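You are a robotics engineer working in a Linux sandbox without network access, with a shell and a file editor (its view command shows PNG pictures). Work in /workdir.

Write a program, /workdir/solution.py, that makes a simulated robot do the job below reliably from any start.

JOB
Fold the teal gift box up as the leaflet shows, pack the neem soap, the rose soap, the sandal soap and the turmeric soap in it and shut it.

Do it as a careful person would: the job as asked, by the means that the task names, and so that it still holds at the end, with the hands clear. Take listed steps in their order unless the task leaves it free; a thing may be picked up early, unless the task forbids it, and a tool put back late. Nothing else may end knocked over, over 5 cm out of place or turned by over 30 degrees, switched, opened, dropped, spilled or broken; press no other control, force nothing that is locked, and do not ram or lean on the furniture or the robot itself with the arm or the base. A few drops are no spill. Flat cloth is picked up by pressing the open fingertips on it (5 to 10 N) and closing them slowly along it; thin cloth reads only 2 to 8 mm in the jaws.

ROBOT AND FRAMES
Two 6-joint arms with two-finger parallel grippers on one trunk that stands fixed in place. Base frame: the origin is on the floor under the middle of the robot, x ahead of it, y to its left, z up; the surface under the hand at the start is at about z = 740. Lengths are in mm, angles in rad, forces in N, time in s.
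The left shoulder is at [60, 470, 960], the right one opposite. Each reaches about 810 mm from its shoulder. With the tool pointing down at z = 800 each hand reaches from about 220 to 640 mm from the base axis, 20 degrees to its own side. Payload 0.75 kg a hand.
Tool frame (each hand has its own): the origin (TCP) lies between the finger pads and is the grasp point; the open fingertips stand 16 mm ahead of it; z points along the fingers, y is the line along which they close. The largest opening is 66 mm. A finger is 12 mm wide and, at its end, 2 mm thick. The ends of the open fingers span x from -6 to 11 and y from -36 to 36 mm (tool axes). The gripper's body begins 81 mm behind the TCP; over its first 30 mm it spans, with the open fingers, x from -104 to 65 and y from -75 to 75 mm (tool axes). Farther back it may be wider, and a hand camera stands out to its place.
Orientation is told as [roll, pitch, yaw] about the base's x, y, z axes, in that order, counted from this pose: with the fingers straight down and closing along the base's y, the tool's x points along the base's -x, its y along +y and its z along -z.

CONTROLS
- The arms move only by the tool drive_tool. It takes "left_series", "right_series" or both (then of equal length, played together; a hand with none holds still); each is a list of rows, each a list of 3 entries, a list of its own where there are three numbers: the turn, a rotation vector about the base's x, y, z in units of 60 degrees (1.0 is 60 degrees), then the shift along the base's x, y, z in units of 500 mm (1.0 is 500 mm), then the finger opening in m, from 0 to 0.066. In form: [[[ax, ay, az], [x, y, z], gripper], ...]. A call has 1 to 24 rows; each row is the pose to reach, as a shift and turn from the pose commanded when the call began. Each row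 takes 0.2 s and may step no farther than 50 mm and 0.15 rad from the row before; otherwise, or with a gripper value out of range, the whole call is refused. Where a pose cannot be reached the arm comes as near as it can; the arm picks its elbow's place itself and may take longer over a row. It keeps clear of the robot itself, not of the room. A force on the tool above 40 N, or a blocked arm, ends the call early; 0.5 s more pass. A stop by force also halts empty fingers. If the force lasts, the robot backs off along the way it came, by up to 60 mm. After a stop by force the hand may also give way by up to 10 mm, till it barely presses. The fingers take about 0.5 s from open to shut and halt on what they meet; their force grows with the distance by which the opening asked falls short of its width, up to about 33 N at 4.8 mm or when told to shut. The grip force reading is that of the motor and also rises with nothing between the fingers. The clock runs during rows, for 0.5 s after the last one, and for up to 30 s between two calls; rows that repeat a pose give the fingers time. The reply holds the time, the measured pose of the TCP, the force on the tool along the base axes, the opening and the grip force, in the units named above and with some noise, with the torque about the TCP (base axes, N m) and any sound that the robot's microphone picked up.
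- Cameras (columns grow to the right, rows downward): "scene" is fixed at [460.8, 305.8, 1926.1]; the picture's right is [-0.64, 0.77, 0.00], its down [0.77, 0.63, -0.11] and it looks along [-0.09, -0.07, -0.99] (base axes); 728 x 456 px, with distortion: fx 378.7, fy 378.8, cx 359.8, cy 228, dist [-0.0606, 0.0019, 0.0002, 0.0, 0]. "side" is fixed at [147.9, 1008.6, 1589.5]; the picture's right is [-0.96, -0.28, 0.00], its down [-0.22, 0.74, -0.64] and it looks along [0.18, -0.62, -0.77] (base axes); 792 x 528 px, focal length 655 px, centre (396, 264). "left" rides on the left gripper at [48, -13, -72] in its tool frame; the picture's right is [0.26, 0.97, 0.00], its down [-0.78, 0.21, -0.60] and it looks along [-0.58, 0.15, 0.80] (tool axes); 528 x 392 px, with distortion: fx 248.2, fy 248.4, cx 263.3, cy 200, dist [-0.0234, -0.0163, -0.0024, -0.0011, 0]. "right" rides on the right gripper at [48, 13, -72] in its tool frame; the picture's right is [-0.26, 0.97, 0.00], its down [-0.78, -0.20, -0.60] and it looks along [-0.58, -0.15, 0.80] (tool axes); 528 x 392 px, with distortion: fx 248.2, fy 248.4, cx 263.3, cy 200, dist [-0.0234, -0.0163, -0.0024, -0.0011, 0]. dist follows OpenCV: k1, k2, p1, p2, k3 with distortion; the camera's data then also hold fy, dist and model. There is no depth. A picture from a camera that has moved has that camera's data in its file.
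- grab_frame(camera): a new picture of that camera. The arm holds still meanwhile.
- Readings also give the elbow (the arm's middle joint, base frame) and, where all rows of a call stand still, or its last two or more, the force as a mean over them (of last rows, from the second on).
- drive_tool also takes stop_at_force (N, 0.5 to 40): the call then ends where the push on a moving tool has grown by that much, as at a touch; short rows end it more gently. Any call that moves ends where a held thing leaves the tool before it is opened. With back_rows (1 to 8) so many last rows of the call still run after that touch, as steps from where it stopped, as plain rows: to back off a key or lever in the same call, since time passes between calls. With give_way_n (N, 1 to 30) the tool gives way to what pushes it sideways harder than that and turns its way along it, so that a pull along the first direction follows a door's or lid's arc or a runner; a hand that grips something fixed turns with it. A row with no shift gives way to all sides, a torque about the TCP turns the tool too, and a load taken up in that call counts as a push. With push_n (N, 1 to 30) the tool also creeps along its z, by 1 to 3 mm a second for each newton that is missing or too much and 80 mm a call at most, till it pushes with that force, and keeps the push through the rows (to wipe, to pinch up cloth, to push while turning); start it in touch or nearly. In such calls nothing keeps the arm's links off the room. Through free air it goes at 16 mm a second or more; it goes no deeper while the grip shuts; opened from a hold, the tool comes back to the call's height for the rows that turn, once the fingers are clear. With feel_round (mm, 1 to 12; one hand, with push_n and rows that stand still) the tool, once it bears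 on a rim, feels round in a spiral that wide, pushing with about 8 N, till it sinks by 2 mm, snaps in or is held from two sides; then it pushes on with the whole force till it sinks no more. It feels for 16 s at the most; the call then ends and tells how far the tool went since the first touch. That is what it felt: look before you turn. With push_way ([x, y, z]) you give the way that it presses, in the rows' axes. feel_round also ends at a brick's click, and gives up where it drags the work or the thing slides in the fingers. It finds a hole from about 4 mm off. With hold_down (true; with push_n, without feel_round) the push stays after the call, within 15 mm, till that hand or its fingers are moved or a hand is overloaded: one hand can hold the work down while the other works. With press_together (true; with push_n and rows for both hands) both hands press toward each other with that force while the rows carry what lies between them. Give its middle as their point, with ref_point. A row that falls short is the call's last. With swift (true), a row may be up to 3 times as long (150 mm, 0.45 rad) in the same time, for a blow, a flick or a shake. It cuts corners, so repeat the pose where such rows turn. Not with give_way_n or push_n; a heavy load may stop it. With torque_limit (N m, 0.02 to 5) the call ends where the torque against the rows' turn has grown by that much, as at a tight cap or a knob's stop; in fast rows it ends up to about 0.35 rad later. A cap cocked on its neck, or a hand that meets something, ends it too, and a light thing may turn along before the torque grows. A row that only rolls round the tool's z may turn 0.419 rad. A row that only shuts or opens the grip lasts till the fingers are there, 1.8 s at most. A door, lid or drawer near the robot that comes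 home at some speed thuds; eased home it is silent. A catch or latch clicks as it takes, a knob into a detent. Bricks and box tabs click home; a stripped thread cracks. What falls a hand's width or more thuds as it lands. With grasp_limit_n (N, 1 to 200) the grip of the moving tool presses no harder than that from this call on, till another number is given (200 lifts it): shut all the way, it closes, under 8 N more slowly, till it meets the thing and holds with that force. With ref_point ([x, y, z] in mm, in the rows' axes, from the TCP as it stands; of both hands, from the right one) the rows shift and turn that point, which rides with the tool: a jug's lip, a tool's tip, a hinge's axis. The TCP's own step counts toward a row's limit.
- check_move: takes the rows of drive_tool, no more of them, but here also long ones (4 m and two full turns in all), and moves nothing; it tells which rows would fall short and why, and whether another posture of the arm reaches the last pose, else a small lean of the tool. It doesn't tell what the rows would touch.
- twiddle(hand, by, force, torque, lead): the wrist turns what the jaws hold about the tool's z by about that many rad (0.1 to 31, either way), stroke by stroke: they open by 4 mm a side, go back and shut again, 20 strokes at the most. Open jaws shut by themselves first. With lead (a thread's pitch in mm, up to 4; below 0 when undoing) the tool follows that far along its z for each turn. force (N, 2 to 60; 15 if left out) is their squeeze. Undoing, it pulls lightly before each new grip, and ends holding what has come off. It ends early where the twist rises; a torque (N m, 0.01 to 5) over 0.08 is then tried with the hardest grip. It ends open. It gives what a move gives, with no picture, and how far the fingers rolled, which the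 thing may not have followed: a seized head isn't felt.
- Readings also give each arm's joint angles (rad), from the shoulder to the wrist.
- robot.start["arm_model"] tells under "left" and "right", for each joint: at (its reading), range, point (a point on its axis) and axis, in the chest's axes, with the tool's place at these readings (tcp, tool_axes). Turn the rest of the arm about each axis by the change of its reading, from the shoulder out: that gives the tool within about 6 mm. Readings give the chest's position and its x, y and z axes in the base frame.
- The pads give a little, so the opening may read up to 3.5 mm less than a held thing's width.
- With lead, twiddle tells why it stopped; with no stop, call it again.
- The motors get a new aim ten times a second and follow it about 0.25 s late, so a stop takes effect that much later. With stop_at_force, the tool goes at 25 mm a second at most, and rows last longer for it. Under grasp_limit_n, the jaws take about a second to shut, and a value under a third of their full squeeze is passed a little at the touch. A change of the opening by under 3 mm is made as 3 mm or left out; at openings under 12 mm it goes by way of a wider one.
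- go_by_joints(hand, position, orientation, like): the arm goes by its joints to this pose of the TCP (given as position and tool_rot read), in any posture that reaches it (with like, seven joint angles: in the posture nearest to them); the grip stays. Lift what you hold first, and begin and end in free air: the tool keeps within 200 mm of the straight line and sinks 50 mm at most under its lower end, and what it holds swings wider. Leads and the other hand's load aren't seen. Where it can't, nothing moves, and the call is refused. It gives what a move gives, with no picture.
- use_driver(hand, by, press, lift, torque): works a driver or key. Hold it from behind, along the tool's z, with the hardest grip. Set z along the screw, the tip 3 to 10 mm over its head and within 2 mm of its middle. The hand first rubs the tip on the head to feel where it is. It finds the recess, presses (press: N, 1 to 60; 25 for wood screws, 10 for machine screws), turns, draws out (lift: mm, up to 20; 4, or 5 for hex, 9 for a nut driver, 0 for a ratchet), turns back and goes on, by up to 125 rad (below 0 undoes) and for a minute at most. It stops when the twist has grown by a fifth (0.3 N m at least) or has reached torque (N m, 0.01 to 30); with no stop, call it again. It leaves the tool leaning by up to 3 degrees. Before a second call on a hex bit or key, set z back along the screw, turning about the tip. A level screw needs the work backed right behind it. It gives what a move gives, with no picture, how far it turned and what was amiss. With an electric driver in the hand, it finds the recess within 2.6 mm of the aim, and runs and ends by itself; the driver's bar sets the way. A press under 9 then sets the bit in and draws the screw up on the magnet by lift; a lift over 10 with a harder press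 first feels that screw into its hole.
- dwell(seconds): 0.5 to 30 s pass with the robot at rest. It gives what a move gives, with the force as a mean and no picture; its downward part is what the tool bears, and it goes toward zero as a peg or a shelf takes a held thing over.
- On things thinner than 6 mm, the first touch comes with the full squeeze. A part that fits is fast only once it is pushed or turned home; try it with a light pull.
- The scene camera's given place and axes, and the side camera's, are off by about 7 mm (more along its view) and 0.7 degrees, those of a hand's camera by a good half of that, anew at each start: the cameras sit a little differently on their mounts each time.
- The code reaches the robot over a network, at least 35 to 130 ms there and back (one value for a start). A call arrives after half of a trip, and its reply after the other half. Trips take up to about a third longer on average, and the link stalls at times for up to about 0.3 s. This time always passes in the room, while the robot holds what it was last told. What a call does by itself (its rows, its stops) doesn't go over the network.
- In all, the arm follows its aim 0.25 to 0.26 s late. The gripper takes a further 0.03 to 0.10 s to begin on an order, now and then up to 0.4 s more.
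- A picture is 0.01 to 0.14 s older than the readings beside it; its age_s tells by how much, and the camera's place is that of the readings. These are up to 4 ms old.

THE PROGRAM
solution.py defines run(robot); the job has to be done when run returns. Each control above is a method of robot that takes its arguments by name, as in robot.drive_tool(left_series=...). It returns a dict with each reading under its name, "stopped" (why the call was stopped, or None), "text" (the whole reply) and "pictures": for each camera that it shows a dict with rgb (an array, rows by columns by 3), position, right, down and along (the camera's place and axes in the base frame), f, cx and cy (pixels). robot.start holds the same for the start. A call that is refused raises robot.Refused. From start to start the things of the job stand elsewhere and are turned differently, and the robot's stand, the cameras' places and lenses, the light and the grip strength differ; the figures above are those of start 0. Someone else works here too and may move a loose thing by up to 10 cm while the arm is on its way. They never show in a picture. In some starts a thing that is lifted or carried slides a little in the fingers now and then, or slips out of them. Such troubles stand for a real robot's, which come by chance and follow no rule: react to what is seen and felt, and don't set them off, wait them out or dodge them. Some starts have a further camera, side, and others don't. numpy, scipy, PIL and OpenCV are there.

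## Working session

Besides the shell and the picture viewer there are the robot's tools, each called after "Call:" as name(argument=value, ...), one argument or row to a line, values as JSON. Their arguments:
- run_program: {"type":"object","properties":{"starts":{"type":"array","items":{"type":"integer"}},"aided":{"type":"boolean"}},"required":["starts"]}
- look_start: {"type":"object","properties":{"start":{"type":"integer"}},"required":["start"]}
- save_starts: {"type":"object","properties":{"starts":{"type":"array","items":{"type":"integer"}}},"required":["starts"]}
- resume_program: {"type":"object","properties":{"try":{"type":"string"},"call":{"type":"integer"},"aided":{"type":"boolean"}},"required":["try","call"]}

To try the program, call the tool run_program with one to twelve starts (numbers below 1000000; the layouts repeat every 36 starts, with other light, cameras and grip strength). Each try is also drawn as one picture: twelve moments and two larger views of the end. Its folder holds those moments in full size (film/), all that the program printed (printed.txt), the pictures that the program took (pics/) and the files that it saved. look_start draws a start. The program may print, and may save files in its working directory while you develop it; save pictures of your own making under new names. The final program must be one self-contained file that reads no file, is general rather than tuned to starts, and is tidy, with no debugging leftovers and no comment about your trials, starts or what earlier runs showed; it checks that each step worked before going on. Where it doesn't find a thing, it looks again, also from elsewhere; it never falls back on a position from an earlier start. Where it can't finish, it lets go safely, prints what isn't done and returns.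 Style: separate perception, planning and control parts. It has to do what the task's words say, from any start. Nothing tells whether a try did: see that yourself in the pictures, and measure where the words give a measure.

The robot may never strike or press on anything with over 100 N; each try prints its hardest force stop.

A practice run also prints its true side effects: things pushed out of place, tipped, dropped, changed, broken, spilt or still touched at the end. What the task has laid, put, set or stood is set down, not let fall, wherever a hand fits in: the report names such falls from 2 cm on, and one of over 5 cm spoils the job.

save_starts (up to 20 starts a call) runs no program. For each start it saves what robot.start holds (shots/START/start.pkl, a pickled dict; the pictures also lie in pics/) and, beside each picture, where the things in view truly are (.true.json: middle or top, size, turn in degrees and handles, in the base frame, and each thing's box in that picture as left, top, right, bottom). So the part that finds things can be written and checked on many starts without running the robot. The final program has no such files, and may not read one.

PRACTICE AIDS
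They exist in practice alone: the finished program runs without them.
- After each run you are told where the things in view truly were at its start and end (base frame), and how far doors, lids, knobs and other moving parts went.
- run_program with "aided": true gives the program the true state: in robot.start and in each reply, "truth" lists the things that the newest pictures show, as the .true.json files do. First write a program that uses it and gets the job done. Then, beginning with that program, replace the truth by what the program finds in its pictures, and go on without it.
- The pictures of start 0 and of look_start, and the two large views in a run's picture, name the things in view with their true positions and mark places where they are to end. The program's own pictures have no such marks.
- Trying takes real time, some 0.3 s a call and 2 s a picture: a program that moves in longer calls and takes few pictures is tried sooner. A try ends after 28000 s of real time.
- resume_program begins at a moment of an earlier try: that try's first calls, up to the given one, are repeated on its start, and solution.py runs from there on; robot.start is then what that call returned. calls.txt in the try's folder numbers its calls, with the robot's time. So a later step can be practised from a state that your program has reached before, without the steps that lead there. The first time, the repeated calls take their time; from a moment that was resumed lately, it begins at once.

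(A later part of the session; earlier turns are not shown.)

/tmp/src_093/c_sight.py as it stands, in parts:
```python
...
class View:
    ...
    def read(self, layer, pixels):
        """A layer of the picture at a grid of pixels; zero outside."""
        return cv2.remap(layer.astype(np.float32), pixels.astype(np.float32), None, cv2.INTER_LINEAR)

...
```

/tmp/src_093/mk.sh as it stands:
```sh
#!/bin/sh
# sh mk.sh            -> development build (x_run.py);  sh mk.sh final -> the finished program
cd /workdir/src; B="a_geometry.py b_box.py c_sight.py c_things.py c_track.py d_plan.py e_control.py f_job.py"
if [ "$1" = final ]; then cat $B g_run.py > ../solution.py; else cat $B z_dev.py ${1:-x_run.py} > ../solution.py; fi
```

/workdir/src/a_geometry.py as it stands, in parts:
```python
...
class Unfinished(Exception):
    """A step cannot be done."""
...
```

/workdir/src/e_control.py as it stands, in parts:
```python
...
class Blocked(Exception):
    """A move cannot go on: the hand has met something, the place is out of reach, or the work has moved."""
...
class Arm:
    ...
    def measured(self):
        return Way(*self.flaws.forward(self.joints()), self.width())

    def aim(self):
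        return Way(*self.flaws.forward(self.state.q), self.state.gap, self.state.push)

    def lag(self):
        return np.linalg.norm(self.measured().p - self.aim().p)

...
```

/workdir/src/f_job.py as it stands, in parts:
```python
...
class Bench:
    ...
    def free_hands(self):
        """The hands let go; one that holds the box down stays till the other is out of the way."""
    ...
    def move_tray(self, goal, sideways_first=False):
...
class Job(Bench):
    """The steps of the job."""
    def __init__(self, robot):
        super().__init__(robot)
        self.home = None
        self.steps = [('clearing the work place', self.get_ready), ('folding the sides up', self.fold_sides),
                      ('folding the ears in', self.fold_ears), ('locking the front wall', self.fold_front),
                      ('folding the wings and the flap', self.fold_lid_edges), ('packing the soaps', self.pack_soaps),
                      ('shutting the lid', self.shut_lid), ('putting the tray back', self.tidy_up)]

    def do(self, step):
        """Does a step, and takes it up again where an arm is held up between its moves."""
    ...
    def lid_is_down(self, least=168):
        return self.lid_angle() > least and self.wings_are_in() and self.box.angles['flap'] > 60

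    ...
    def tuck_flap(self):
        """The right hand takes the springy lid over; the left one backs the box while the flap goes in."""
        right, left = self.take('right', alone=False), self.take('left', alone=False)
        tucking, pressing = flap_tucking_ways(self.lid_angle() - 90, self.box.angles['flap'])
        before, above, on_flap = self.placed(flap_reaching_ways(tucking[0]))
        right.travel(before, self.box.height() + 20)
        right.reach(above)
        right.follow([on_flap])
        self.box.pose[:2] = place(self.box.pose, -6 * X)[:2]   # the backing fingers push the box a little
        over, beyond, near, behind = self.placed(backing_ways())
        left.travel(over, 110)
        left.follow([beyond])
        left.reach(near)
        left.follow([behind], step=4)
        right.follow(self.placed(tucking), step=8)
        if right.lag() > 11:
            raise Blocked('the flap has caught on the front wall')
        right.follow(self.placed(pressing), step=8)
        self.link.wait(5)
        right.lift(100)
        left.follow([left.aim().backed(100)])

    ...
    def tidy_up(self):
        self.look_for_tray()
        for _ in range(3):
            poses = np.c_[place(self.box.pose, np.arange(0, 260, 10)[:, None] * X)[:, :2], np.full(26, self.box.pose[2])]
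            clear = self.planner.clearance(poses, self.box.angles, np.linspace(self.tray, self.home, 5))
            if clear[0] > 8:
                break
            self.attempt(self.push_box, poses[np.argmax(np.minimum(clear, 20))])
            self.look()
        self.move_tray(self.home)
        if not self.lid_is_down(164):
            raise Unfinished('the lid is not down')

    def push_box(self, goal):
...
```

```bash
cd /workdir; for r in 097_start25 098_start27 099_start27 100_start27 101_start27; do echo == $r; cut -c1-170 runs/$r/log.txt | grep -v "^  *[0-9]* L19[56][0-9] l" | head -40; done
```

```text
== 097_start25
resumed 096_start25 665
== shutting the lid
  close_lid
      681 taken r err [ 1. -0.  3.] w 42.2/42 g 0.5 F [-7.  5.  4.] | [-1. -2.  1.] fw=89 wt=90 l=62 f=55 ls=89 lfe=90 lbe=90 lw=87 rs=89 rfe=90 rw=92
      683 left off r err [ 1. -0.  1.] w 42.2/42 g 0.7 F [-12.  10.   3.] | [ 5. -2.  1.] bw=90 rbe=90
      687 backed l err [ 4. -3.  0.] w 49.8/50 g 0.0 F [13. 14.  7.] | [ 2. -3. -0.] f=60
      691 tuck3 r err [-2. -1. -0.] w 37.6/38 g 0.7 F [ 17. -20.   0.] | [ 0. -3. -0.] l=66 f=63
      695 tuck5 r err [-5. -3. -1.] w 31.9/32 g 2.1 F [ 10. -16.  -0.] | [-1. -4.  1.] f=83
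      699 tuck6 r err [-6. -4. -1.] w 28.9/28 g 1.8 F [  8. -16.  -2.] | [-1. -4.  1.] l=68 f=93
      703 tuck8 r err [-5. -4.  1.] w 28.9/28 g 1.8 F [  6. -14.  -1.] | [-1. -4.  1.] l=73
      707 tuck9 r err [-5. -6.  4.] w 28.5/28 g 0.6 F [-2. -3.  8.] | [-1. -4.  1.]
      711 tuck11 r err [-4. -7.  3.] w 28.9/29 g 2.4 F [-0. -5.  5.] | [-1. -4.  1.] iw=89 l=79 f=96
      715 tuck16 r err [ 0. -1.  2.] w 41.8/43 g 0.1 F [-16.  18.   1.] | [-3. -4. -1.] bw=88 l=81
      719 tuck21 r err [ 1. -1.  5.] w 44.8/45 g 0.0 F [-16.  17.   3.] | [-3. -4. -1.] l=91 f=89
UNFINISHED enough
== 098_start27
resumed 096_start27 692
== shutting the lid
  close_lid
      708 taken r err [ 0. -3.  4.] w 42.5/42 g 0.8 F [ 3. -2.  7.] | [-6. -1.  1.] fw=89 wt=92 l=60 f=57 ls=89 lfe=90 lbe=90 lw=87 rs=90 rfe=90 rw=92
      710 left off r err [ 0. -3.  3.] w 42.4/42 g 0.4 F [-1.  1.  6.] | [-0. -1.  1.] bw=90 rbe=90
      714 backed l err [ 0. -5.  1.] w 49.6/50 g 0.2 F [12. 13.  6.] | [-1. -1.  1.] f=59
      718 tuck3 r err [-3. -3. -6.] w 38.0/38 g 1.2 F [ 18. -20.  -1.] | [-3. -1.  0.] l=68 f=64
      722 tuck5 r err [-4. -4. -3.] w 32.4/32 g 2.4 F [ 11. -17.  -1.] | [-2. -2.  1.] f=85
      726 tuck6 r err [-5. -5. -3.] w 29.2/28 g 2.0 F [  8. -14.  -1.] | [-2. -3.  1.] iw=87 bw=88 l=70 f=94
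      730 tuck8 r err [-4. -5. -3.] w 28.9/28 g 1.6 F [  8. -16.  -3.] | [-2. -3.  1.] l=77
      734 tuck9 r err [-4. -5. -2.] w 28.9/28 g 1.7 F [-2. -3.  7.] | [-2. -3.  1.] l=79
      738 tuck11 r err [-4. -6. -1.] w 28.8/29 g 1.0 F [-1. -4.  6.] | [-2. -4.  1.] l=85 f=96
      742 tuck16 r err [ 2. -3.  1.] w 41.8/43 g 0.2 F [-16.  17.   1.] | [-5. -3. -1.] f=92
      746 tuck21 r err [ 1. -3.  4.] w 44.6/45 g 0.0 F [-18.  17.   3.] | [-5. -3. -1.] l=92 f=88
UNFINISHED enough
== 099_start27
resumed 096_start27 692
== shutting the lid
  close_lid
      710 taken r err [-1.  1.  9.] w 56.2/56 g 0.0 F [ 4. -4.  7.] | [-11.  -2.   1.] fw=89 wt=92 iw=87 bw=90 l=56 f=64 ls=90 lfe=90 lbe=90 lw=87 rs=90 rw=92
      715 backed l err [ 2. -2.  7.] w 49.1/50 g 0.0 F [ 9. 12.  6.] | [-5. -2.  1.]
      719 tuck3 r err [0. 3. 3.] w 49.0/49 g 0.4 F [ 18. -19.  -1.] | [-2. -2.  1.] l=62 f=68
      723 tuck5 r err [1. 3. 3.] w 39.8/39 g 1.8 F [ 13. -18.  -1.] | [-1. -2.  1.] bw=88 f=101
      727 tuck6 r err [2. 3. 4.] w 32.9/33 g 1.9 F [ 12. -17.  -2.] | [-1. -2.  1.] f=117
      731 tuck8 r err [4. 3. 7.] w 32.8/33 g 1.0 F [ 10. -16.  -2.] | [-1. -2.  1.]
      735 tuck11 r err [ 4.  3. 11.] w 32.8/32 g 1.5 F [ 1. -3.  7.] | [-1. -2.  1.] l=68
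      740 tuck16 r err [ 7.  1. 13.] w 28.2/28 g 3.9 F [-12.  15.   4.] | [-1. -4.  1.] l=72 f=115
      744 tuck21 r err [ 4. -0. 12.] w 43.4/42 g 0.1 F [-15.  16.   2.] | [-2. -4.  1.] bw=90 f=68
      748 tuck26 r err [ 4. -2. 14.] w 43.3/44 g 0.1 F [-17.  16.   4.] | [-2. -4.  1.] l=82 f=54
756 t1530 look [399 -17  90] e [-1.2  1.9  0.6] 216/37  fw=84(89) wt=86(92) bw=47 l=50(47) f=35(54) lw=56(56) rw=99(92) 4.2s
  close_lid
      772 taken r err [ 3. -3.  7.] w 55.6/56 g 0.1 F [ 4. -6.  7.] | [-55. -60.  34.] bw=38 l=60 f=116 lbe=87 lw=55 rbe=86
      777 backed l err [ 3. -2.  3.] w 50.0/50 g 0.6 F [10. 12.  5.] | [-53. -57.  35.] bw=42 l=46 f=67
      781 tuck3 r err [ 5.  2. -3.] w 48.8/49 g 0.0 F [ 19. -19.  -2.] | [-53. -57.  35.]
      785 tuck5 r err [ 8.  5. -3.] w 38.9/39 g 0.0 F [ 17. -18.  -4.] | [-53. -57.  35.]
      789 tuck6 r err [10.  5. -2.] w 33.8/33 g 0.1 F [ 10. -11.  -6.] | [-53. -57.  35.]
      793 tuck8 r err [ 9.  5. -0.] w 33.8/33 g 0.1 F [ 14. -18.  -6.] | [-53. -57.  35.]
      797 tuck11 r err [9. 3. 4.] w 33.8/32 g 0.0 F [ 3. -5.  5.] | [-53. -57.  35.]
      801 tuck16 r err [6. 5. 0.] w 27.8/28 g 0.0 F [-9. 13.  1.] | [-53. -57.  35.]
      805 tuck21 r err [3. 2. 3.] w 42.8/42 g 0.0 F [-14.  17.   1.] | [-53. -57.  35.]
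      809 tuck26 r err [3. 0. 2.] w 42.8/44 g 0.1 F [-18.  17.   2.] | [-53. -57.  35.]
817 t1604 look [453 -73 126] e [-2.2  1.5  0.4] 182/13  fw=84(89) wt=86(94) bw=42 l=46(45) f=65(68) ls=95(91) lbe=81(87) lw=55(55) rw=94 5.4s
  carry [400.   0.  85.]
   pinch 2.0 27.8
830 t1637 look [398   0  85] e [-1.3  2.3  0.2] 193/0  fw=84(89) wt=86(94) 1.3s
  close_lid
      846 taken r err [ 1. -5. 14.] w 55.9/56 g 0.1 F [ 5. -6.  7.] | [-59. -79.  40.] wt=95 iw=84 bw=38 l=53 f=111
      851 backed l err [-1. -6.  0.] w 49.4/50 g 0.4 F [ 9. 13.  5.] | [-59. -77.  41.] bw=40 l=43 f=67
      855 tuck3 r err [ 2.  4. -6.] w 48.2/49 g 0.0 F [ 21. -17.  -3.] | [-60. -76.  41.]
      859 tuck5 r err [ 6.  4. -3.] w 39.4/39 g 0.0 F [ 19. -16.  -4.] | [-60. -76.  41.]
      863 tuck6 r err [ 8.  4. -2.] w 33.4/33 g 0.0 F [ 18. -15.  -5.] | [-60. -76.  41.]
      867 tuck8 r err [ 7.  3. -1.] w 33.4/33 g 0.1 F [ 15. -15.  -7.] | [-60. -76.  41.]
      871 tuck11 r err [6. 3. 4.] w 33.4/32 g 0.1 F [ 3. -3.  4.] | [-60. -76.  41.]
      875 tuck16 r err [5. 1. 4.] w 27.4/28 g 0.1 F [-13.  12.   2.] | [-60. -76.  41.] ls=92
      879 tuck21 r err [ 1. -1.  3.] w 43.1/42 g 0.0 F [-18.  14.   2.] | [-60. -76.  41.]
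      883 tuck26 r err [ 1. -1.  3.] w 43.1/44 g 0.0 F [-13.  10.   3.] | [-60. -76.  41.]
== 100_start27
resumed 096_start27 692
   call 693 ['r23'] l p[ 254.8  407.4 1082.6] F[ 5 -3  0] r p[ 408.9 -155.6  920.4] F[0 0 4] 
   call 694 ['r17'] l p[ 254.5  407.7 1082.9] F[ 4 -2  0] r p[377.  -82.4 893.6] F[1 0 5] 
   call 696 ['r4'] l p[ 254.4  407.7 1082.9] F[ 3 -2  0] r p[372.4 -80.9 804.4] F[1 0 5] 
   call 697 ['r1'] l p[ 254.4  407.7 1082.9] F[ 3 -2  0] r p[374.3 -78.5 802.2] F[-11  -8   5] 
   call 698 ['r4'] l p[ 254.3  407.8 1083. ] F[ 4 -1  1] r p[374.  -77.8 797.2] F[-5 -3 14] 
      699 holder r err [ 2. -1. -2.] w 0.0/0 g 4.9 F [-3.  5. 14.] | [-3. -1. -1.] fw=89 wt=91 iw=88 bw=30 ls=89 lbe=86 rs=90 rbe=86
pinch and slip
   call 700 ['l24'] l p[384.7 213.9 901.9] F[-10   7   0] r p[374.1 -77.3 796.9] F[-2 -1 13] 
   call 702 ['l2'] l p[379.6 212.6 863.4] F[ 3 -1  5] r p[374.2 -77.4 796.8] F[-2 -1 13] 
   call 703 ['l1'] l p[381.  209.8 861.7] F[-7  7  1] r p[374.2 -77.4 796.8] F[-2  0 13] 
   call 704 ['l6'] l p[381.8 208.6 862.5] F[-2  3  3] r p[374.2 -77.3 796.7] F[-1 -1 13] 
   pinch 2.8 5.2
   call 705 ['l9'] l p[379.5 211.2 897.7] F[  0  -5 -12] r p[374.8 -77.2 797.1] F[-1 -1 13] 
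      706 after slip l err [-6.  0. -4.] w 5.0/0 g 3.3 F [ -5.   1. -12.] TILT 7 | [ 2. -1.  0.] f=34 lw=46 rw=92
      707 holder r err [ 2. -2. -2.] w 0.0/0 g 5.5 F [-2.  2. 13.] TILT 7 | [ 2. -1.  0.]
   call 708 ['l2'] l p[380.7 216.  931.3] F[ 0  0 -8] r p[374.6 -77.  796.8] F[-1 -1 13] 
   call 709 ['l1'] l p[381.4 217.3 913. ] F[ 0 -2  5] r p[374.6 -77.  796.7] F[-1  0 13] 
      710 down l err [ 0. -1.  1.] w 29.6/30 g 0.1 F [-3. -1.  6.] | [-4. -1.  0.] f=40
force stop
   call 711 ['l24'] l p[332.3 276.3 944.7] F[12 -8 -1] r p[374.6 -77.  796.7] F[-1  0 13] 
   call 712 ['l4'] l p[324.  284.3 944.8] F[11 -8  0] r p[374.6 -77.  796.7] F[-2  0 13] 
   call 713 ['l7'] l p[326.3 282.1 763.5] F[ 2 -2  5] r p[374.6 -77.  796.7] F[-1  0 13] 
   call 714 ['l1'] l p[324.3 283.8 761.3] F[ 5 -3  1] r p[374.6 -77.  796.7] F[-2  0 13] 
   call 715 ['l11'] l p[324.3 283.8 756.4] F[-3  2 -1] r p[374.6 -76.9 796.5] F[-1 -1  2] stopped in row 5 (left hand): the force on the tool changed 
  !! 715 ['l'] stopped in row 5 (left hand): the force on the tool changed by as much [] [-3  2 -1]
   call 716 ['r2'] l p[324.2 284.  756.5] F[-3  2  0] r p[374.6 -77.1 796.8] F[ 5  5 10] 
      717 holder r err [-0.  0.  0.] w 0.0/0 g 5.1 F [ 5. -5. 10.] | [-4. -1.  0.] l=-2
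   call 718 ['l2'] l p[327.8 281.1 806.1] F[-2  0 -8] r p[374.6 -77.2 796.8] F[ 5  5 10] 
      719 up l err [-3. -3. -1.] w 0.0/0 g 9.5 F [ 0.  2. -9.] | [-4. -1.  0.]
   call 720 ['l1'] l p[325.9 283.1 787.6] F[ 1 -3  5] r p[374.5 -77.2 796.8] F[ 4  4 10] 
      721 down l err [-0. -1.  1.] w 0.0/0 g 9.7 F [-3. -2.  6.] | [-4. -1.  0.]
   call 722 ['r6'] l p[325.5 283.6 785.7] F[ 1 -1  5] r p[ 375.1 -146.2  864.9] F[12  8 -6] 
      723 up r err [-2.  0.  1.] w 0.0/0 g 5.6 F [  8. -12.  -6.] | [-7.  0. -1.]
   call 724 ['r1'] l p[325.3 283.8 785.5] F[0 0 5] r p[ 376.2 -147.1  852.2] F[2 2 5] 
      725 down r err [-3. -1.  3.] w 0.0/0 g 5.3 F [ 2. -2.  5.] | [-7.  0. -1.]
== 101_start27
resumed 096_start27 692
== shutting the lid
      699 holder r err [ 2. -2. -2.] w 0.0/0 g 4.9 F [-2.  5. 12.] | [-4. -1. -1.] fw=89 wt=91 iw=88 bw=30 ls=89 lbe=86 rs=90 rbe=86
      707 low99 l err [-2. -1.  2.] w 44.4/44 g 2.6 F [-5.  1.  6.] | [-7. -1.  1.] bw=90 l=58 f=51 lbe=90 lw=104 rw=92
      708 holder r err [ 1. -3. -3.] w 0.0/0 g 5.1 F [-1.  1. 13.] | [-7. -1.  1.]
715 t1496 look [397 -15  91] e [-1.2  0.8  0.1] 141/9  fw=93(89) wt=86(92) bw=87(90) l=61(57) f=36(49) ls=92(89) lbe=81(90) lw=94(87) rw=90 1.5s
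      720 pushed l err [-3. -5.  5.] w 65.5/65 g 0.0 F [12.  4.  4.] | [-6. -1.  2.] l=77 f=49 lfe=90 lw=88
  free_hands
726 t1512 look [396 -20  93] e [-1.9  0.3  0.3] 233/0  fw=88(89) wt=85(92) bw=52 l=41(44) f=48(49) lw=57(55) rw=90(92) 4.0s
      733 holder r err [-2. -0.  0.] w 0.0/0 g 2.5 F [-1.  4. 17.] | [-0. -2. -0.] bw=50 l=44 lbe=86
      740 low2 l err [-0.  1.  2.] w 65.5/65 g 0.0 F [13.  9. -1.] | [-0. -2. -0.] lw=55
      744 low4 l err [-2. -1.  3.] w 65.5/65 g 0.0 F [14.  8. -1.] | [-0. -2. -0.] bw=58 l=45
      748 low6 l err [-0. -0.  2.] w 65.5/65 g 0.0 F [15.  8. -1.] | [-0. -2. -0.] bw=62 l=48
      752 low9 l err [ 2. -0.  2.] w 65.6/65 g 0.2 F [16.  6. -0.] | [-0. -2. -0.] bw=69 l=53 lbe=88
      756 low13 l err [1. 1. 4.] w 61.6/62 g 0.1 F [17.  6.  0.] | [-0. -2. -0.]
      760 low16 l err [-3. 11.  7.] w 46.6/46 g 1.7 F [23. 10.  3.] | [-0. -2. -0.] l=55 ls=92 lw=76
   stop 761 stopped in row 2 (left hand): the held thing left the tool;  holder F [-1  0 16] -> [ 0 -1  2]
   again 762 ['r2'] [6 1 8]
      766 low18 l err [-3. -1. 12.] w 45.8/46 g 1.0 F [-5.  0.  7.] | [-4. -8. -1.] l=59 lw=56
      770 low20 l err [-2. -3. 19.] w 46.6/45 g 2.1 F [ 1.  1. 14.] | [-4. -8. -1.] bw=74
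      774 low23 l err [-7. -3. 33.] w 46.9/44 g 9.7 F [-4.  3. 21.] | [-5. -8. -1.] bw=79 l=61 lw=50
      775 holder r err [-3.  1. -2.] w 0.0/0 g 2.5 F [-2. -2.  9.] | [-5. -8. -1.]
782 t1566 look [377 -13  85] e [-28.    3.8   0.1] 76/132 UNSOUND wt=85(92) bw=91(84) l=55(69) f=46(40) lbe=81(89) lw=90(-6) rbe=84(89) rw=90(92) 7.6s
  free_hands
787 t1578 look [405 -14  84] e [0.3 1.9 0.5] 255/1  fw=84(89) wt=86(92) bw=54 l=39(43) f=47(43) lw=8(10) rw=101(92) 4.2s
      794 holder r err [ 2. -2. -1.] w 0.0/0 g 0.1 F [-5.  4. 12.] | [-2.  0. -1.] bw=50 l=43 rbe=88
      801 low2 l err [ 4.  0. -0.] w 65.4/65 g 0.0 F [10. 11.  1.] | [-2.  0. -1.] f=43 lw=10
      805 low4 l err [ 3. -1.  0.] w 65.4/65 g 0.2 F [ 3.  2. -4.] | [-2.  0. -1.] bw=56
      809 low6 l err [ 1. -2.  1.] w 65.5/65 g 0.0 F [ 7.  5. -3.] | [-2.  0. -1.] bw=62 l=48
      813 low9 l err [ 3. -3.  0.] w 65.5/65 g 0.1 F [13.  9.  1.] | [-2.  0. -1.] bw=69 l=53
      817 low13 l err [ 3. -0. -0.] w 62.6/62 g 0.2 F [15.  8. -0.] | [-2.  0. -1.] bw=75 l=57 lw=23
      821 low16 l err [ 3. -0.  1.] w 45.8/46 g 0.1 F [16.  7.  1.] | [-2.  0. -1.] bw=78 l=60
      825 low18 l err [ 2. -3.  2.] w 45.8/46 g 0.1 F [15.  7.  2.] | [-2.  0. -1.] bw=82 l=64
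      829 low20 l err [ 4. -3.  5.] w 45.4/45 g 0.1 F [ 1.  1. 11.] | [-2.  0. -1.] l=69
      833 low23 l err [ 4. -7. 26.] w 42.6/44 g 0.0 F [12. 10. 31.] | [nan nan nan] wt=94 iw=86 f=37
      834 holder r err [-2. -8. -2.] w 0.0/0 g 0.0 F [-10.  -1.  11.] | [nan nan nan]
841 t1630 look [404 -15  87] e [-3.7  3.3  0.9] 110/52  wt=86(94) iw=90(85) bw=86(83) l=61(66) f=27(40) ls=96(92) lbe=81(89) lw=33(22) rs=85(92) rfe=20 rw=72(90) 2.4s
  free_hands
846 t1637 look [407 -17  87] e [-1.   2.9  0.5] 222/0  fw=84(89) wt=86(94) iw=90(85) bw=53 l=41(44) f=27(41) lw=24(22) rs=91(92) rfe=108 rw=95(90) 4.3s
      853 holder r err [-1.  0. -0.] w 0.0/0 g 6.6 F [-0.  2. 16.] | [-3. -1. -1.] bw=50 l=44 rw=90
```

```bash
cd /workdir; sed -n 185,282p src/d_plan.py
```

```text
    """Lifts lid and back wall by the flap, keeping them taut so that only the back wall's crease gives, and eases them back."""
    flap = angles['flap']
    start, top, rest = vec(angles['back wall'], angles['lid'], flap), vec(68, 6, flap - 16), vec(36, 1, flap - 4)
    ways = [grip_on('flap', {**angles, 'back wall': wall, 'lid': lid, 'flap': flap}, 254, 0, -X, flip)
            for wall, lid, flap in np.r_[np.linspace(start, top, 11), np.linspace(top, rest, 5)[1:]]]
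    stretch = np.interp(range(15), (0, 3, 10, 14), (0, 4, 4, 0))
    ways = [way.shifted(unit(way.p - PANELS['back wall'].hinge) * by) for way, by in zip(ways, stretch)]
    return ways[:11], ways[11:]


def soap_holding_way():
    """Shut fingers hold the packed box down by a soap of the front row."""
    return tips_at(vec(-9, -41, CARD + SOAP[2] - 1), axes(vec(sin(25), 0, -cos(25)), -Y), 0, push=-12 * UP, lowest=True)


def front_holding_way():
    """Shut fingers press on top of the front wall, leaning away from the lid."""
    return tips_at(vec(-63, 0, 51), axes(unit(X - UP), -Y), 0, push=-10 * UP, lowest=True)


def outer_face(name, wall, lid, angle, u, v):
    """A point on the outside of the lid, a wing or the flap, and the normal there."""
    R, t = panel_frames({**dict.fromkeys(CREASES, 0.0), name: angle, 'back wall': wall, 'lid': lid})[name]
    return R @ vec(u, v, 0) + t, -R[:, 2]


def corner_lead(R, normal):
    """How far a fingertip's corner stands out towards a face, in the normal's direction."""
    return normal * TIP_WIDTH / 2 * abs(R[:, 0] @ normal)


def lid_pushing_way(wall, lid, wing=0.0, inward=40.0):
    """One finger pushes the lid (its side on the edge, later its tip on the face), the other tucks the left wing in."""
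    inner, normal = outer_face('lid', wall, lid, 0, 196, 60)
    outer, wing_normal = outer_face('left wing', wall, lid, wing, 196, 125)
    across, back = unit(outer - inner), vec(-sin(15), 0, -cos(15))
    R = axes(back - across * (back @ across), -across)
    inner, outer = inner + corner_lead(R, normal), outer + corner_lead(R, wing_normal)
    under_edge = X * 41.5 * sin(max(0, 96 - wall - lid))
    return tips_at((inner + outer) / 2 + under_edge - Y * inward, R, (outer - inner) @ across)


FLAP_PUSH = -60.0   # where along the flap it is pushed


def flap_pushing_way(lid, flap, far, force):
    """The jaws astride the flap's crease: one finger on the lid, the other so far out on the flap."""
    crease = PANELS['flap'].hinge[0]
    on_lid = outer_face('lid', 90, lid, 0, crease - max(far, 22), FLAP_PUSH)[0]
    on_flap = outer_face('flap', 90, lid, flap, crease + far, FLAP_PUSH)[0]
    on_lid[2] = max(on_lid[2], on_flap[2] + 0.09 * (on_lid - on_flap)[0])   # leaning the other way would overstretch the arm
    across = unit(on_lid - on_flap)
    return tips_at((on_lid + on_flap) / 2, axes(np.cross(Y, across), across), np.linalg.norm(on_lid - on_flap), push=force * X)


def lid_lowering_ways(wall, lid):
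    """In parts: comes behind the lid, brings it just beyond upright, pushes the left wing in while that is
    still above the side, and takes the wings down. The lid's own crease gives a little as the back wall rises."""
    beyond = max(110 - lid / 8, wall + lid + 2)
    bent = lid + min(20, 0.35 * (beyond - wall - lid))
    keys = [(wall, lid, 0, np.interp(wall + lid, (66, 96), (55, 0))), (beyond - bent, bent, 0, 0), (beyond - bent, bent, 106, 0),
            (90, np.clip(lid + 12, 41, 61), 106, 0), (90, 61, 106, 0)]
    ways = [lid_pushing_way(*stop) for stop in through(keys, 7)]
    return [[ways[0].shifted(X * 38)], ways[:8], ways[8:15], ways[15:22], ways[22:]]


def wing_leaving_ways():
    return [lid_pushing_way(90, 61, wing, 0) for wing in np.linspace(90, 0, 7)]


def backing_ways():
    """From the lid to behind the back wall, where open fingers keep it upright and the box from sliding."""
    R = axes(vec(-sin(48), 0, -cos(48)), -Y)
    behind = tips_at(PANELS['back wall'].hinge + vec(CARD / 2, FLAP_PUSH, 35) + corner_lead(R, X), R, 50)
    return [lid_pushing_way(90, 61, 0, 0).shifted(vec(80, 0, 20)), behind.shifted(vec(45, 0, 40)), behind.shifted(X * 16), behind]


def front_leaving_ways():
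    """From the top of the front wall out from under the flap."""
    clear = front_holding_way().shifted(UP * 3)
    return [clear, clear.backed(80)]


def flap_reaching_ways(on_flap):
    """To the flap's crease from the front."""
    return [on_flap.shifted(vec(-50, 0, 35)), on_flap.shifted(UP * 20), on_flap]


def flap_tucking_ways(lid, flap):
    """Bends the flap well in and takes it down behind the inner wall; then leaves it there and presses the lid home."""
    lid, flap = np.clip(lid, 63, 72), np.clip(flap + 5, 20, 50)
    keys = [(lid, flap, 30, 0), (0.6 * lid + 21, 118, 30, 3.5), (73, 118, 29, 3.5), (80, 100, 17, 2),
            (81, 40, 22, 0), (92, 10, 22, 0)]
    ways = [flap_pushing_way(*stop) for stop in through(keys, 5)]
    return ways[:16], ways[16:]


def lid_pressing_way():
```

```bash
cd /workdir/src; cat > g_run.py <<'EOF'


def run(robot):
    job = Job(robot)
    todo = [name for name, _ in job.steps]
    for name, step in job.steps:
        try:
            job.do(step)
            todo.remove(name)
        except (Unfinished, robot.Refused) as why:
            print(f'Given up on {name}: {why}.')
            job.free_hands()
            if step != job.shut_lid:   # an open lid does not keep the tray from being put back
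                break
    print('Not done: ' + ', '.join(todo) + '.' if todo else 'The box is folded, packed and shut.')
EOF
PYTHONPATH=. python3 - <<'EOF'
from ed import sub
print(open('ed.py').read())
s=open('f_job.py').read()
s=s.replace("""        if right.lag() > 11:
            raise Blocked('the flap has caught on the front wall')""","""        if right.measured().p[2] > right.aim().p[2] + 10:
            raise Blocked('the flap has caught on the front wall')""")
s=s.replace("""('shutting the lid', self.shut_lid), ('putting the tray back', self.tidy_up)]""","""('shutting the lid', self.shut_lid), ('putting the tray back', self.tidy_up),
                      ('seeing that the lid holds', self.check_lid)]""")
s=s.replace("""        self.move_tray(self.home)
        if not self.lid_is_down(164):
            raise Unfinished('the lid is not down')
""","""        self.move_tray(self.home)
""")
s+="""
    def check_lid(self):
        if not self.lid_is_down(164):
            raise Unfinished('the lid is not down')
"""
open('f_job.py','w').write(s)
EOF
cat x_run.py; sh mk.sh final; cd ..; timeout 500 python3 src/mock.py 3 2>&1 | tail -8; sh src/mk.sh
```

```text
def sub(f,a,b,n=1):
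    f='/workdir/src/'+f; s=open(f).read(); assert s.count(a)>=1,(f,a); assert n==0 or s.count(a)==1,('many',f,a); open(f,'w').write(s.replace(a,b))

def run(robot):
    steps(begin(robot), 0, 99)
3 447 1141 head 1262 0.42 carry_soap T680,-200 s320,70,3 P B B c370,-50,30 P B B c350,0,90 T T c340,-60,95 P B B R c350,-10,112 P B B B c340,-10,72 P B P B T490,-240 R C p372,88,72 T560,-85 ok
```

Call:
run_program(
  starts=[28,29,31,32,34,35,43,46,47,54,55,61],
  aided=true,
)

```text
start 28: the program ran to its end; ended at 1656 s after 791 calls; force stops 0; side effects: none; picture: runs/103_start28/film.png
truly, at the start (base frame, mm): teal gift box middle [349.0, 144.0, 741.0], turned -95.0 degrees; neem soap middle [446.0, -173.0, 754.0], turned 66.0 degrees; teal gift box inside top [351.0, 144.0, 743.0], turned -95.0 degrees; rose soap middle [521.0, -210.0, 754.0], turned 61.0 degrees; sandal soap middle [492.0, -80.0, 754.0], turned 59.0 degrees; turmeric soap middle [568.0, -117.0, 754.0], turned 65.0 degrees; teal gift box back wall middle [440.0, 136.0, 741.0], turned to -0.0 degrees (shut 90.0, open 0.0); teal gift box left side middle [361.0, 270.0, 741.0], turned to 0.0 degrees (shut 90.0, open 0.0); teal gift box left back ear middle [451.0, 261.0, 741.0], turned to 0.0 degrees (shut 90.0, open 0.0); teal gift box front wall middle [259.0, 153.0, 741.0], turned to -0.0 degrees (shut 90.0, open 0.0); teal gift box wall top middle [232.0, 156.0, 741.0], turned to -0.0 degrees (shut 90.0, open 0.0); teal gift box left front ear middle [269.0, 278.0, 741.0], turned to -0.0 degrees (shut 90.0, open 0.0); teal gift box lid middle [525.0, 128.0, 741.0], turned to -0.0 degrees (shut 90.0, open 0.0); teal gift box right side middle [337.0, 19.0,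 741.0], turned to 0.0 degrees (shut 90.0, open 0.0); teal gift box inner wall middle [205.0, 158.0, 741.0], turned to -0.0 degrees (shut 90.0, open 0.0); teal gift box right back ear middle [427.0, 11.0, 741.0], turned to 0.0 degrees (shut 90.0, open 0.0)
truly, at the end (base frame, mm): teal gift box middle [389.0, 84.0, 741.0], turned 5.0 degrees; neem soap middle [352.0, 63.0, 753.0], turned 3.0 degrees; teal gift box inside top [389.0, 86.0, 743.0], turned 5.0 degrees; rose soap middle [431.0, 68.0, 753.0], turned -174.0 degrees; sandal soap middle [348.0, 115.0, 753.0], turned -175.0 degrees; turmeric soap middle [426.0, 121.0, 753.0], turned -174.0 degrees; guest soap tray middle [500.0, -146.0, 747.0], turned -27.0 degrees; teal gift box left back ear middle [309.0, 140.0, 766.0], turned to 89.6 degrees (shut 90.0, open 0.0); teal gift box back wall middle [383.0, 150.0, 766.0], turned to 89.9 degrees (shut 90.0, open 0.0); teal gift box wall top middle [395.0, 21.0, 789.0], turned to 91.9 degrees (shut 90.0, open 0.0); teal gift box right back ear middle [458.0, 154.0, 766.0], turned to 89.6 degrees (shut 90.0, open 0.0); box leaflet middle [591.0, 571.0, 873.0], turned -88.0 degrees; teal gift box lid middle [389.0, 89.0, 788.0], turned to 91.1 degrees (shut 90.0, open 0.0); teal gift box left lid wing middle [292.0, 77.0, 771.0], turned to 87.7 degrees (shut 90.0, open 0.0); teal gift box front wall middle [396.0, 17.0, 766.0], turned to 89.4 degrees (shut 90.0, open 0.0)
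truly, parts that move: teal gift box back wall turns from 90 (shut) to 0 (open) degrees: -0 at the start, -2.8 to 90.5 on the way, 89.9 at the end; teal gift box left side turns from 90 (shut) to 0 (open) degrees: 0 at the start, 0 to 142.6 on the way, 89.4 at the end; teal gift box left back ear turns from 90 (shut) to 0 (open) degrees: 0 at the start, -18.2 to 151.8 on the way, 89.6 at the end; teal gift box front wall turns from 90 (shut) to 0 (open) degrees: -0 at the start, -1.6 to 90.5 on the way, 89.4 at the end; teal gift box wall top turns from 90 (shut) to 0 (open) degrees: -0 at the start, -0.1 to 107.4 on the way, 91.9 at the end; teal gift box left front ear turns from 90 (shut) to 0 (open) degrees: -0 at the start, -18.2 to 151.1 on the way, 89.6 at the end; teal gift box lid turns from 90 (shut) to 0 (open) degrees: -0 at the start, -0.1 to 91.1 on the way, 91.1 at the end; teal gift box right side turns from 90 (shut) to 0 (open) degrees: 0 at the start, 0 to 146 on the way, 89.4 at the end
DONE 791 1655.8

start 29: the program ran to its end; ended at 1721 s after 794 calls; force stops 1, the hardest at 40 N; side effects: none; picture: runs/103_start29/film.png
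truly, at the start (base frame, mm): teal gift box middle [362.0, 219.0, 741.0], turned -97.0 degrees; neem soap middle [395.0, -112.0, 754.0], turned 32.0 degrees; teal gift box inside top [364.0, 219.0, 743.0], turned -97.0 degrees; rose soap middle [436.0, -186.0, 754.0], turned 27.0 degrees; sandal soap middle [486.0, -62.0, 754.0], turned 25.0 degrees; turmeric soap middle [527.0, -135.0, 754.0], turned 31.0 degrees; guest soap tray middle [461.0, -124.0, 747.0], turned -61.0 degrees; teal gift box right side middle [347.0, 95.0, 741.0], turned to 0.0 degrees (shut 90.0, open 0.0); teal gift box right front ear middle [256.0, 106.0, 741.0], turned to -0.0 degrees (shut 90.0, open 0.0); teal gift box front wall middle [272.0, 230.0, 741.0], turned to -0.0 degrees (shut 90.0, open 0.0); teal gift box wall top middle [245.0, 233.0, 741.0], turned to -0.0 degrees (shut 90.0, open 0.0); teal gift box inner wall middle [218.0, 237.0, 741.0], turned to -0.0 degrees (shut 90.0, open 0.0); teal gift box right back ear middle [437.0, 84.0, 741.0], turned to 0.0 degrees (shut 90.0, open 0.0); teal gift box back wall middle [453.0, 209.0, 741.0], turned to -0.0 degrees (shut 90.0, open 0.0); teal gift box left side middle [377.0, 344.0, 741.0], turned to 0.0 degrees (shut 90.0, open 0.0); teal gift box left front ear middle [286.0, 355.0, 741.0], turned to -0.0 degrees (shut 90.0, open 0.0)
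truly, at the end (base frame, mm): teal gift box middle [403.0, 113.0, 741.0], turned -20.0 degrees; neem soap middle [357.0, 109.0, 753.0], turned -21.0 degrees; teal gift box inside top [404.0, 114.0, 743.0], turned -20.0 degrees; rose soap middle [435.0, 83.0, 753.0], turned 161.0 degrees; sandal soap middle [376.0, 159.0, 753.0], turned 160.0 degrees; turmeric soap middle [452.0, 132.0, 753.0], turned 162.0 degrees; guest soap tray middle [456.0, -132.0, 747.0], turned -61.0 degrees; teal gift box left back ear middle [355.0, 198.0, 766.0], turned to 89.5 degrees (shut 90.0, open 0.0); teal gift box left lid wing middle [312.0, 148.0, 771.0], turned to 87.8 degrees (shut 90.0, open 0.0); teal gift box left side middle [308.0, 147.0, 766.0], turned to 89.6 degrees (shut 90.0, open 0.0); teal gift box back wall middle [426.0, 176.0, 766.0], turned to 89.3 degrees (shut 90.0, open 0.0); teal gift box lid middle [405.0, 118.0, 789.0], turned to 91.4 degrees (shut 90.0, open 0.0); teal gift box left front ear middle [314.0, 77.0, 766.0], turned to 89.6 degrees (shut 90.0, open 0.0)
truly, parts that move: teal gift box right side turns from 90 (shut) to 0 (open) degrees: 0 at the start, 0 to 143.3 on the way, 89.6 at the end; teal gift box right front ear turns from 90 (shut) to 0 (open) degrees: -0 at the start, -20.4 to 148.4 on the way, 89.6 at the end; teal gift box front wall turns from 90 (shut) to 0 (open) degrees: -0 at the start, -1.5 to 90.5 on the way, 89.4 at the end; teal gift box wall top turns from 90 (shut) to 0 (open) degrees: -0 at the start, -0.1 to 105.6 on the way, 93.6 at the end; teal gift box inner wall turns from 90 (shut) to 0 (open) degrees: -0 at the start, -3.1 to 110.8 on the way, 85.5 at the end; teal gift box right back ear turns from 90 (shut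) to 0 (open) degrees: 0 at the start, -20.5 to 148.6 on the way, 89.6 at the end; teal gift box back wall turns from 90 (shut) to 0 (open) degrees: -0 at the start, -2.3 to 90.5 on the way, 89.3 at the end; teal gift box left side turns from 90 (shut) to 0 (open) degrees: 0 at the start, 0 to 146.5 on the way, 89.6 at the end
DONE 794 1720.0

start 31: the program ran to its end; ended at 1663 s after 786 calls; force stops 2, the hardest at 40 N; side effects: none; picture: runs/103_start31/film.png
truly, at the start (base frame, mm): teal gift box middle [266.0, 201.0, 741.0], turned -83.0 degrees; neem soap middle [408.0, -131.0, 754.0], turned -169.0 degrees; teal gift box inside top [267.0, 201.0, 743.0], turned -83.0 degrees; rose soap middle [396.0, -48.0, 754.0], turned -174.0 degrees; sandal soap middle [305.0, -146.0, 754.0], turned -176.0 degrees; turmeric soap middle [293.0, -63.0, 754.0], turned -170.0 degrees; guest soap tray middle [351.0, -97.0, 747.0], turned 98.0 degrees; teal gift box right back ear middle [370.0, 86.0, 741.0], turned to 0.0 degrees (shut 90.0, open 0.0); teal gift box right side middle [280.0, 76.0, 741.0], turned to 0.0 degrees (shut 90.0, open 0.0); teal gift box back wall middle [356.0, 211.0, 741.0], turned to -0.0 degrees (shut 90.0, open 0.0); teal gift box right lid wing middle [457.0, 107.0, 741.0], turned to 0.0 degrees (shut 90.0, open 0.0); teal gift box lid middle [441.0, 221.0, 741.0], turned to -0.0 degrees (shut 90.0, open 0.0); teal gift box right front ear middle [188.0, 65.0, 741.0], turned to -0.0 degrees (shut 90.0, open 0.0); teal gift box front wall middle [176.0, 190.0, 741.0], turned to -0.0 degrees (shut 90.0, open 0.0); teal gift box left back ear middle [341.0, 336.0, 741.0], turned to 0.0 degrees (shut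 90.0, open 0.0); teal gift box lid flap middle [521.0, 230.0, 741.0], turned to 0.0 degrees (shut 90.0, open 0.0)
truly, at the end (base frame, mm): teal gift box middle [392.0, 95.0, 741.0], turned 3.0 degrees; neem soap middle [352.0, 76.0, 753.0], turned -177.0 degrees; teal gift box inside top [392.0, 97.0, 743.0], turned 3.0 degrees; rose soap middle [436.0, 80.0, 753.0], turned 2.0 degrees; sandal soap middle [346.0, 128.0, 753.0], turned 4.0 degrees; turmeric soap middle [433.0, 133.0, 753.0], turned 4.0 degrees; guest soap tray middle [349.0, -107.0, 747.0], turned 97.0 degrees; teal gift box left back ear middle [313.0, 154.0, 766.0], turned to 89.4 degrees (shut 90.0, open 0.0); teal gift box back wall middle [388.0, 163.0, 766.0], turned to 87.2 degrees (shut 90.0, open 0.0); box leaflet middle [526.0, 624.0, 873.0], turned -90.0 degrees; teal gift box lid middle [391.0, 102.0, 792.0], turned to 90.3 degrees (shut 90.0, open 0.0); teal gift box left lid wing middle [294.0, 93.0, 774.0], turned to 87.7 degrees (shut 90.0, open 0.0); teal gift box right back ear middle [463.0, 163.0, 766.0], turned to 89.4 degrees (shut 90.0, open 0.0); teal gift box left side middle [290.0, 89.0, 766.0], turned to 89.4 degrees (shut 90.0, open 0.0)
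truly, parts that move: teal gift box right back ear turns from 90 (shut) to 0 (open) degrees: 0 at the start, -18.6 to 148 on the way, 89.4 at the end; teal gift box right side turns from 90 (shut) to 0 (open) degrees: 0 at the start, 0 to 144.3 on the way, 89.7 at the end; teal gift box back wall turns from 90 (shut) to 0 (open) degrees: -0 at the start, -1.7 to 90.5 on the way, 87.2 at the end; teal gift box right lid wing turns from 90 (shut) to 0 (open) degrees: 0 at the start, 0 to 159.1 on the way, 91.3 at the end; teal gift box lid turns from 90 (shut) to 0 (open) degrees: -0 at the start, -0.4 to 90.9 on the way, 90.3 at the end; teal gift box right front ear turns from 90 (shut) to 0 (open) degrees: -0 at the start, -18.3 to 148.6 on the way, 89.6 at the end; teal gift box front wall turns from 90 (shut) to 0 (open) degrees: -0 at the start, -0.5 to 90.5 on the way, 89.4 at the end; teal gift box left back ear turns from 90 (shut) to 0 (open) degrees: 0 at the start, -31.9 to 147.2 on the way, 89.4 at the end
DONE 786 1662.9

start 32: the program ran to its end; ended at 1731 s after 795 calls; force stops 0; side effects: none; picture: runs/103_start32/film.png
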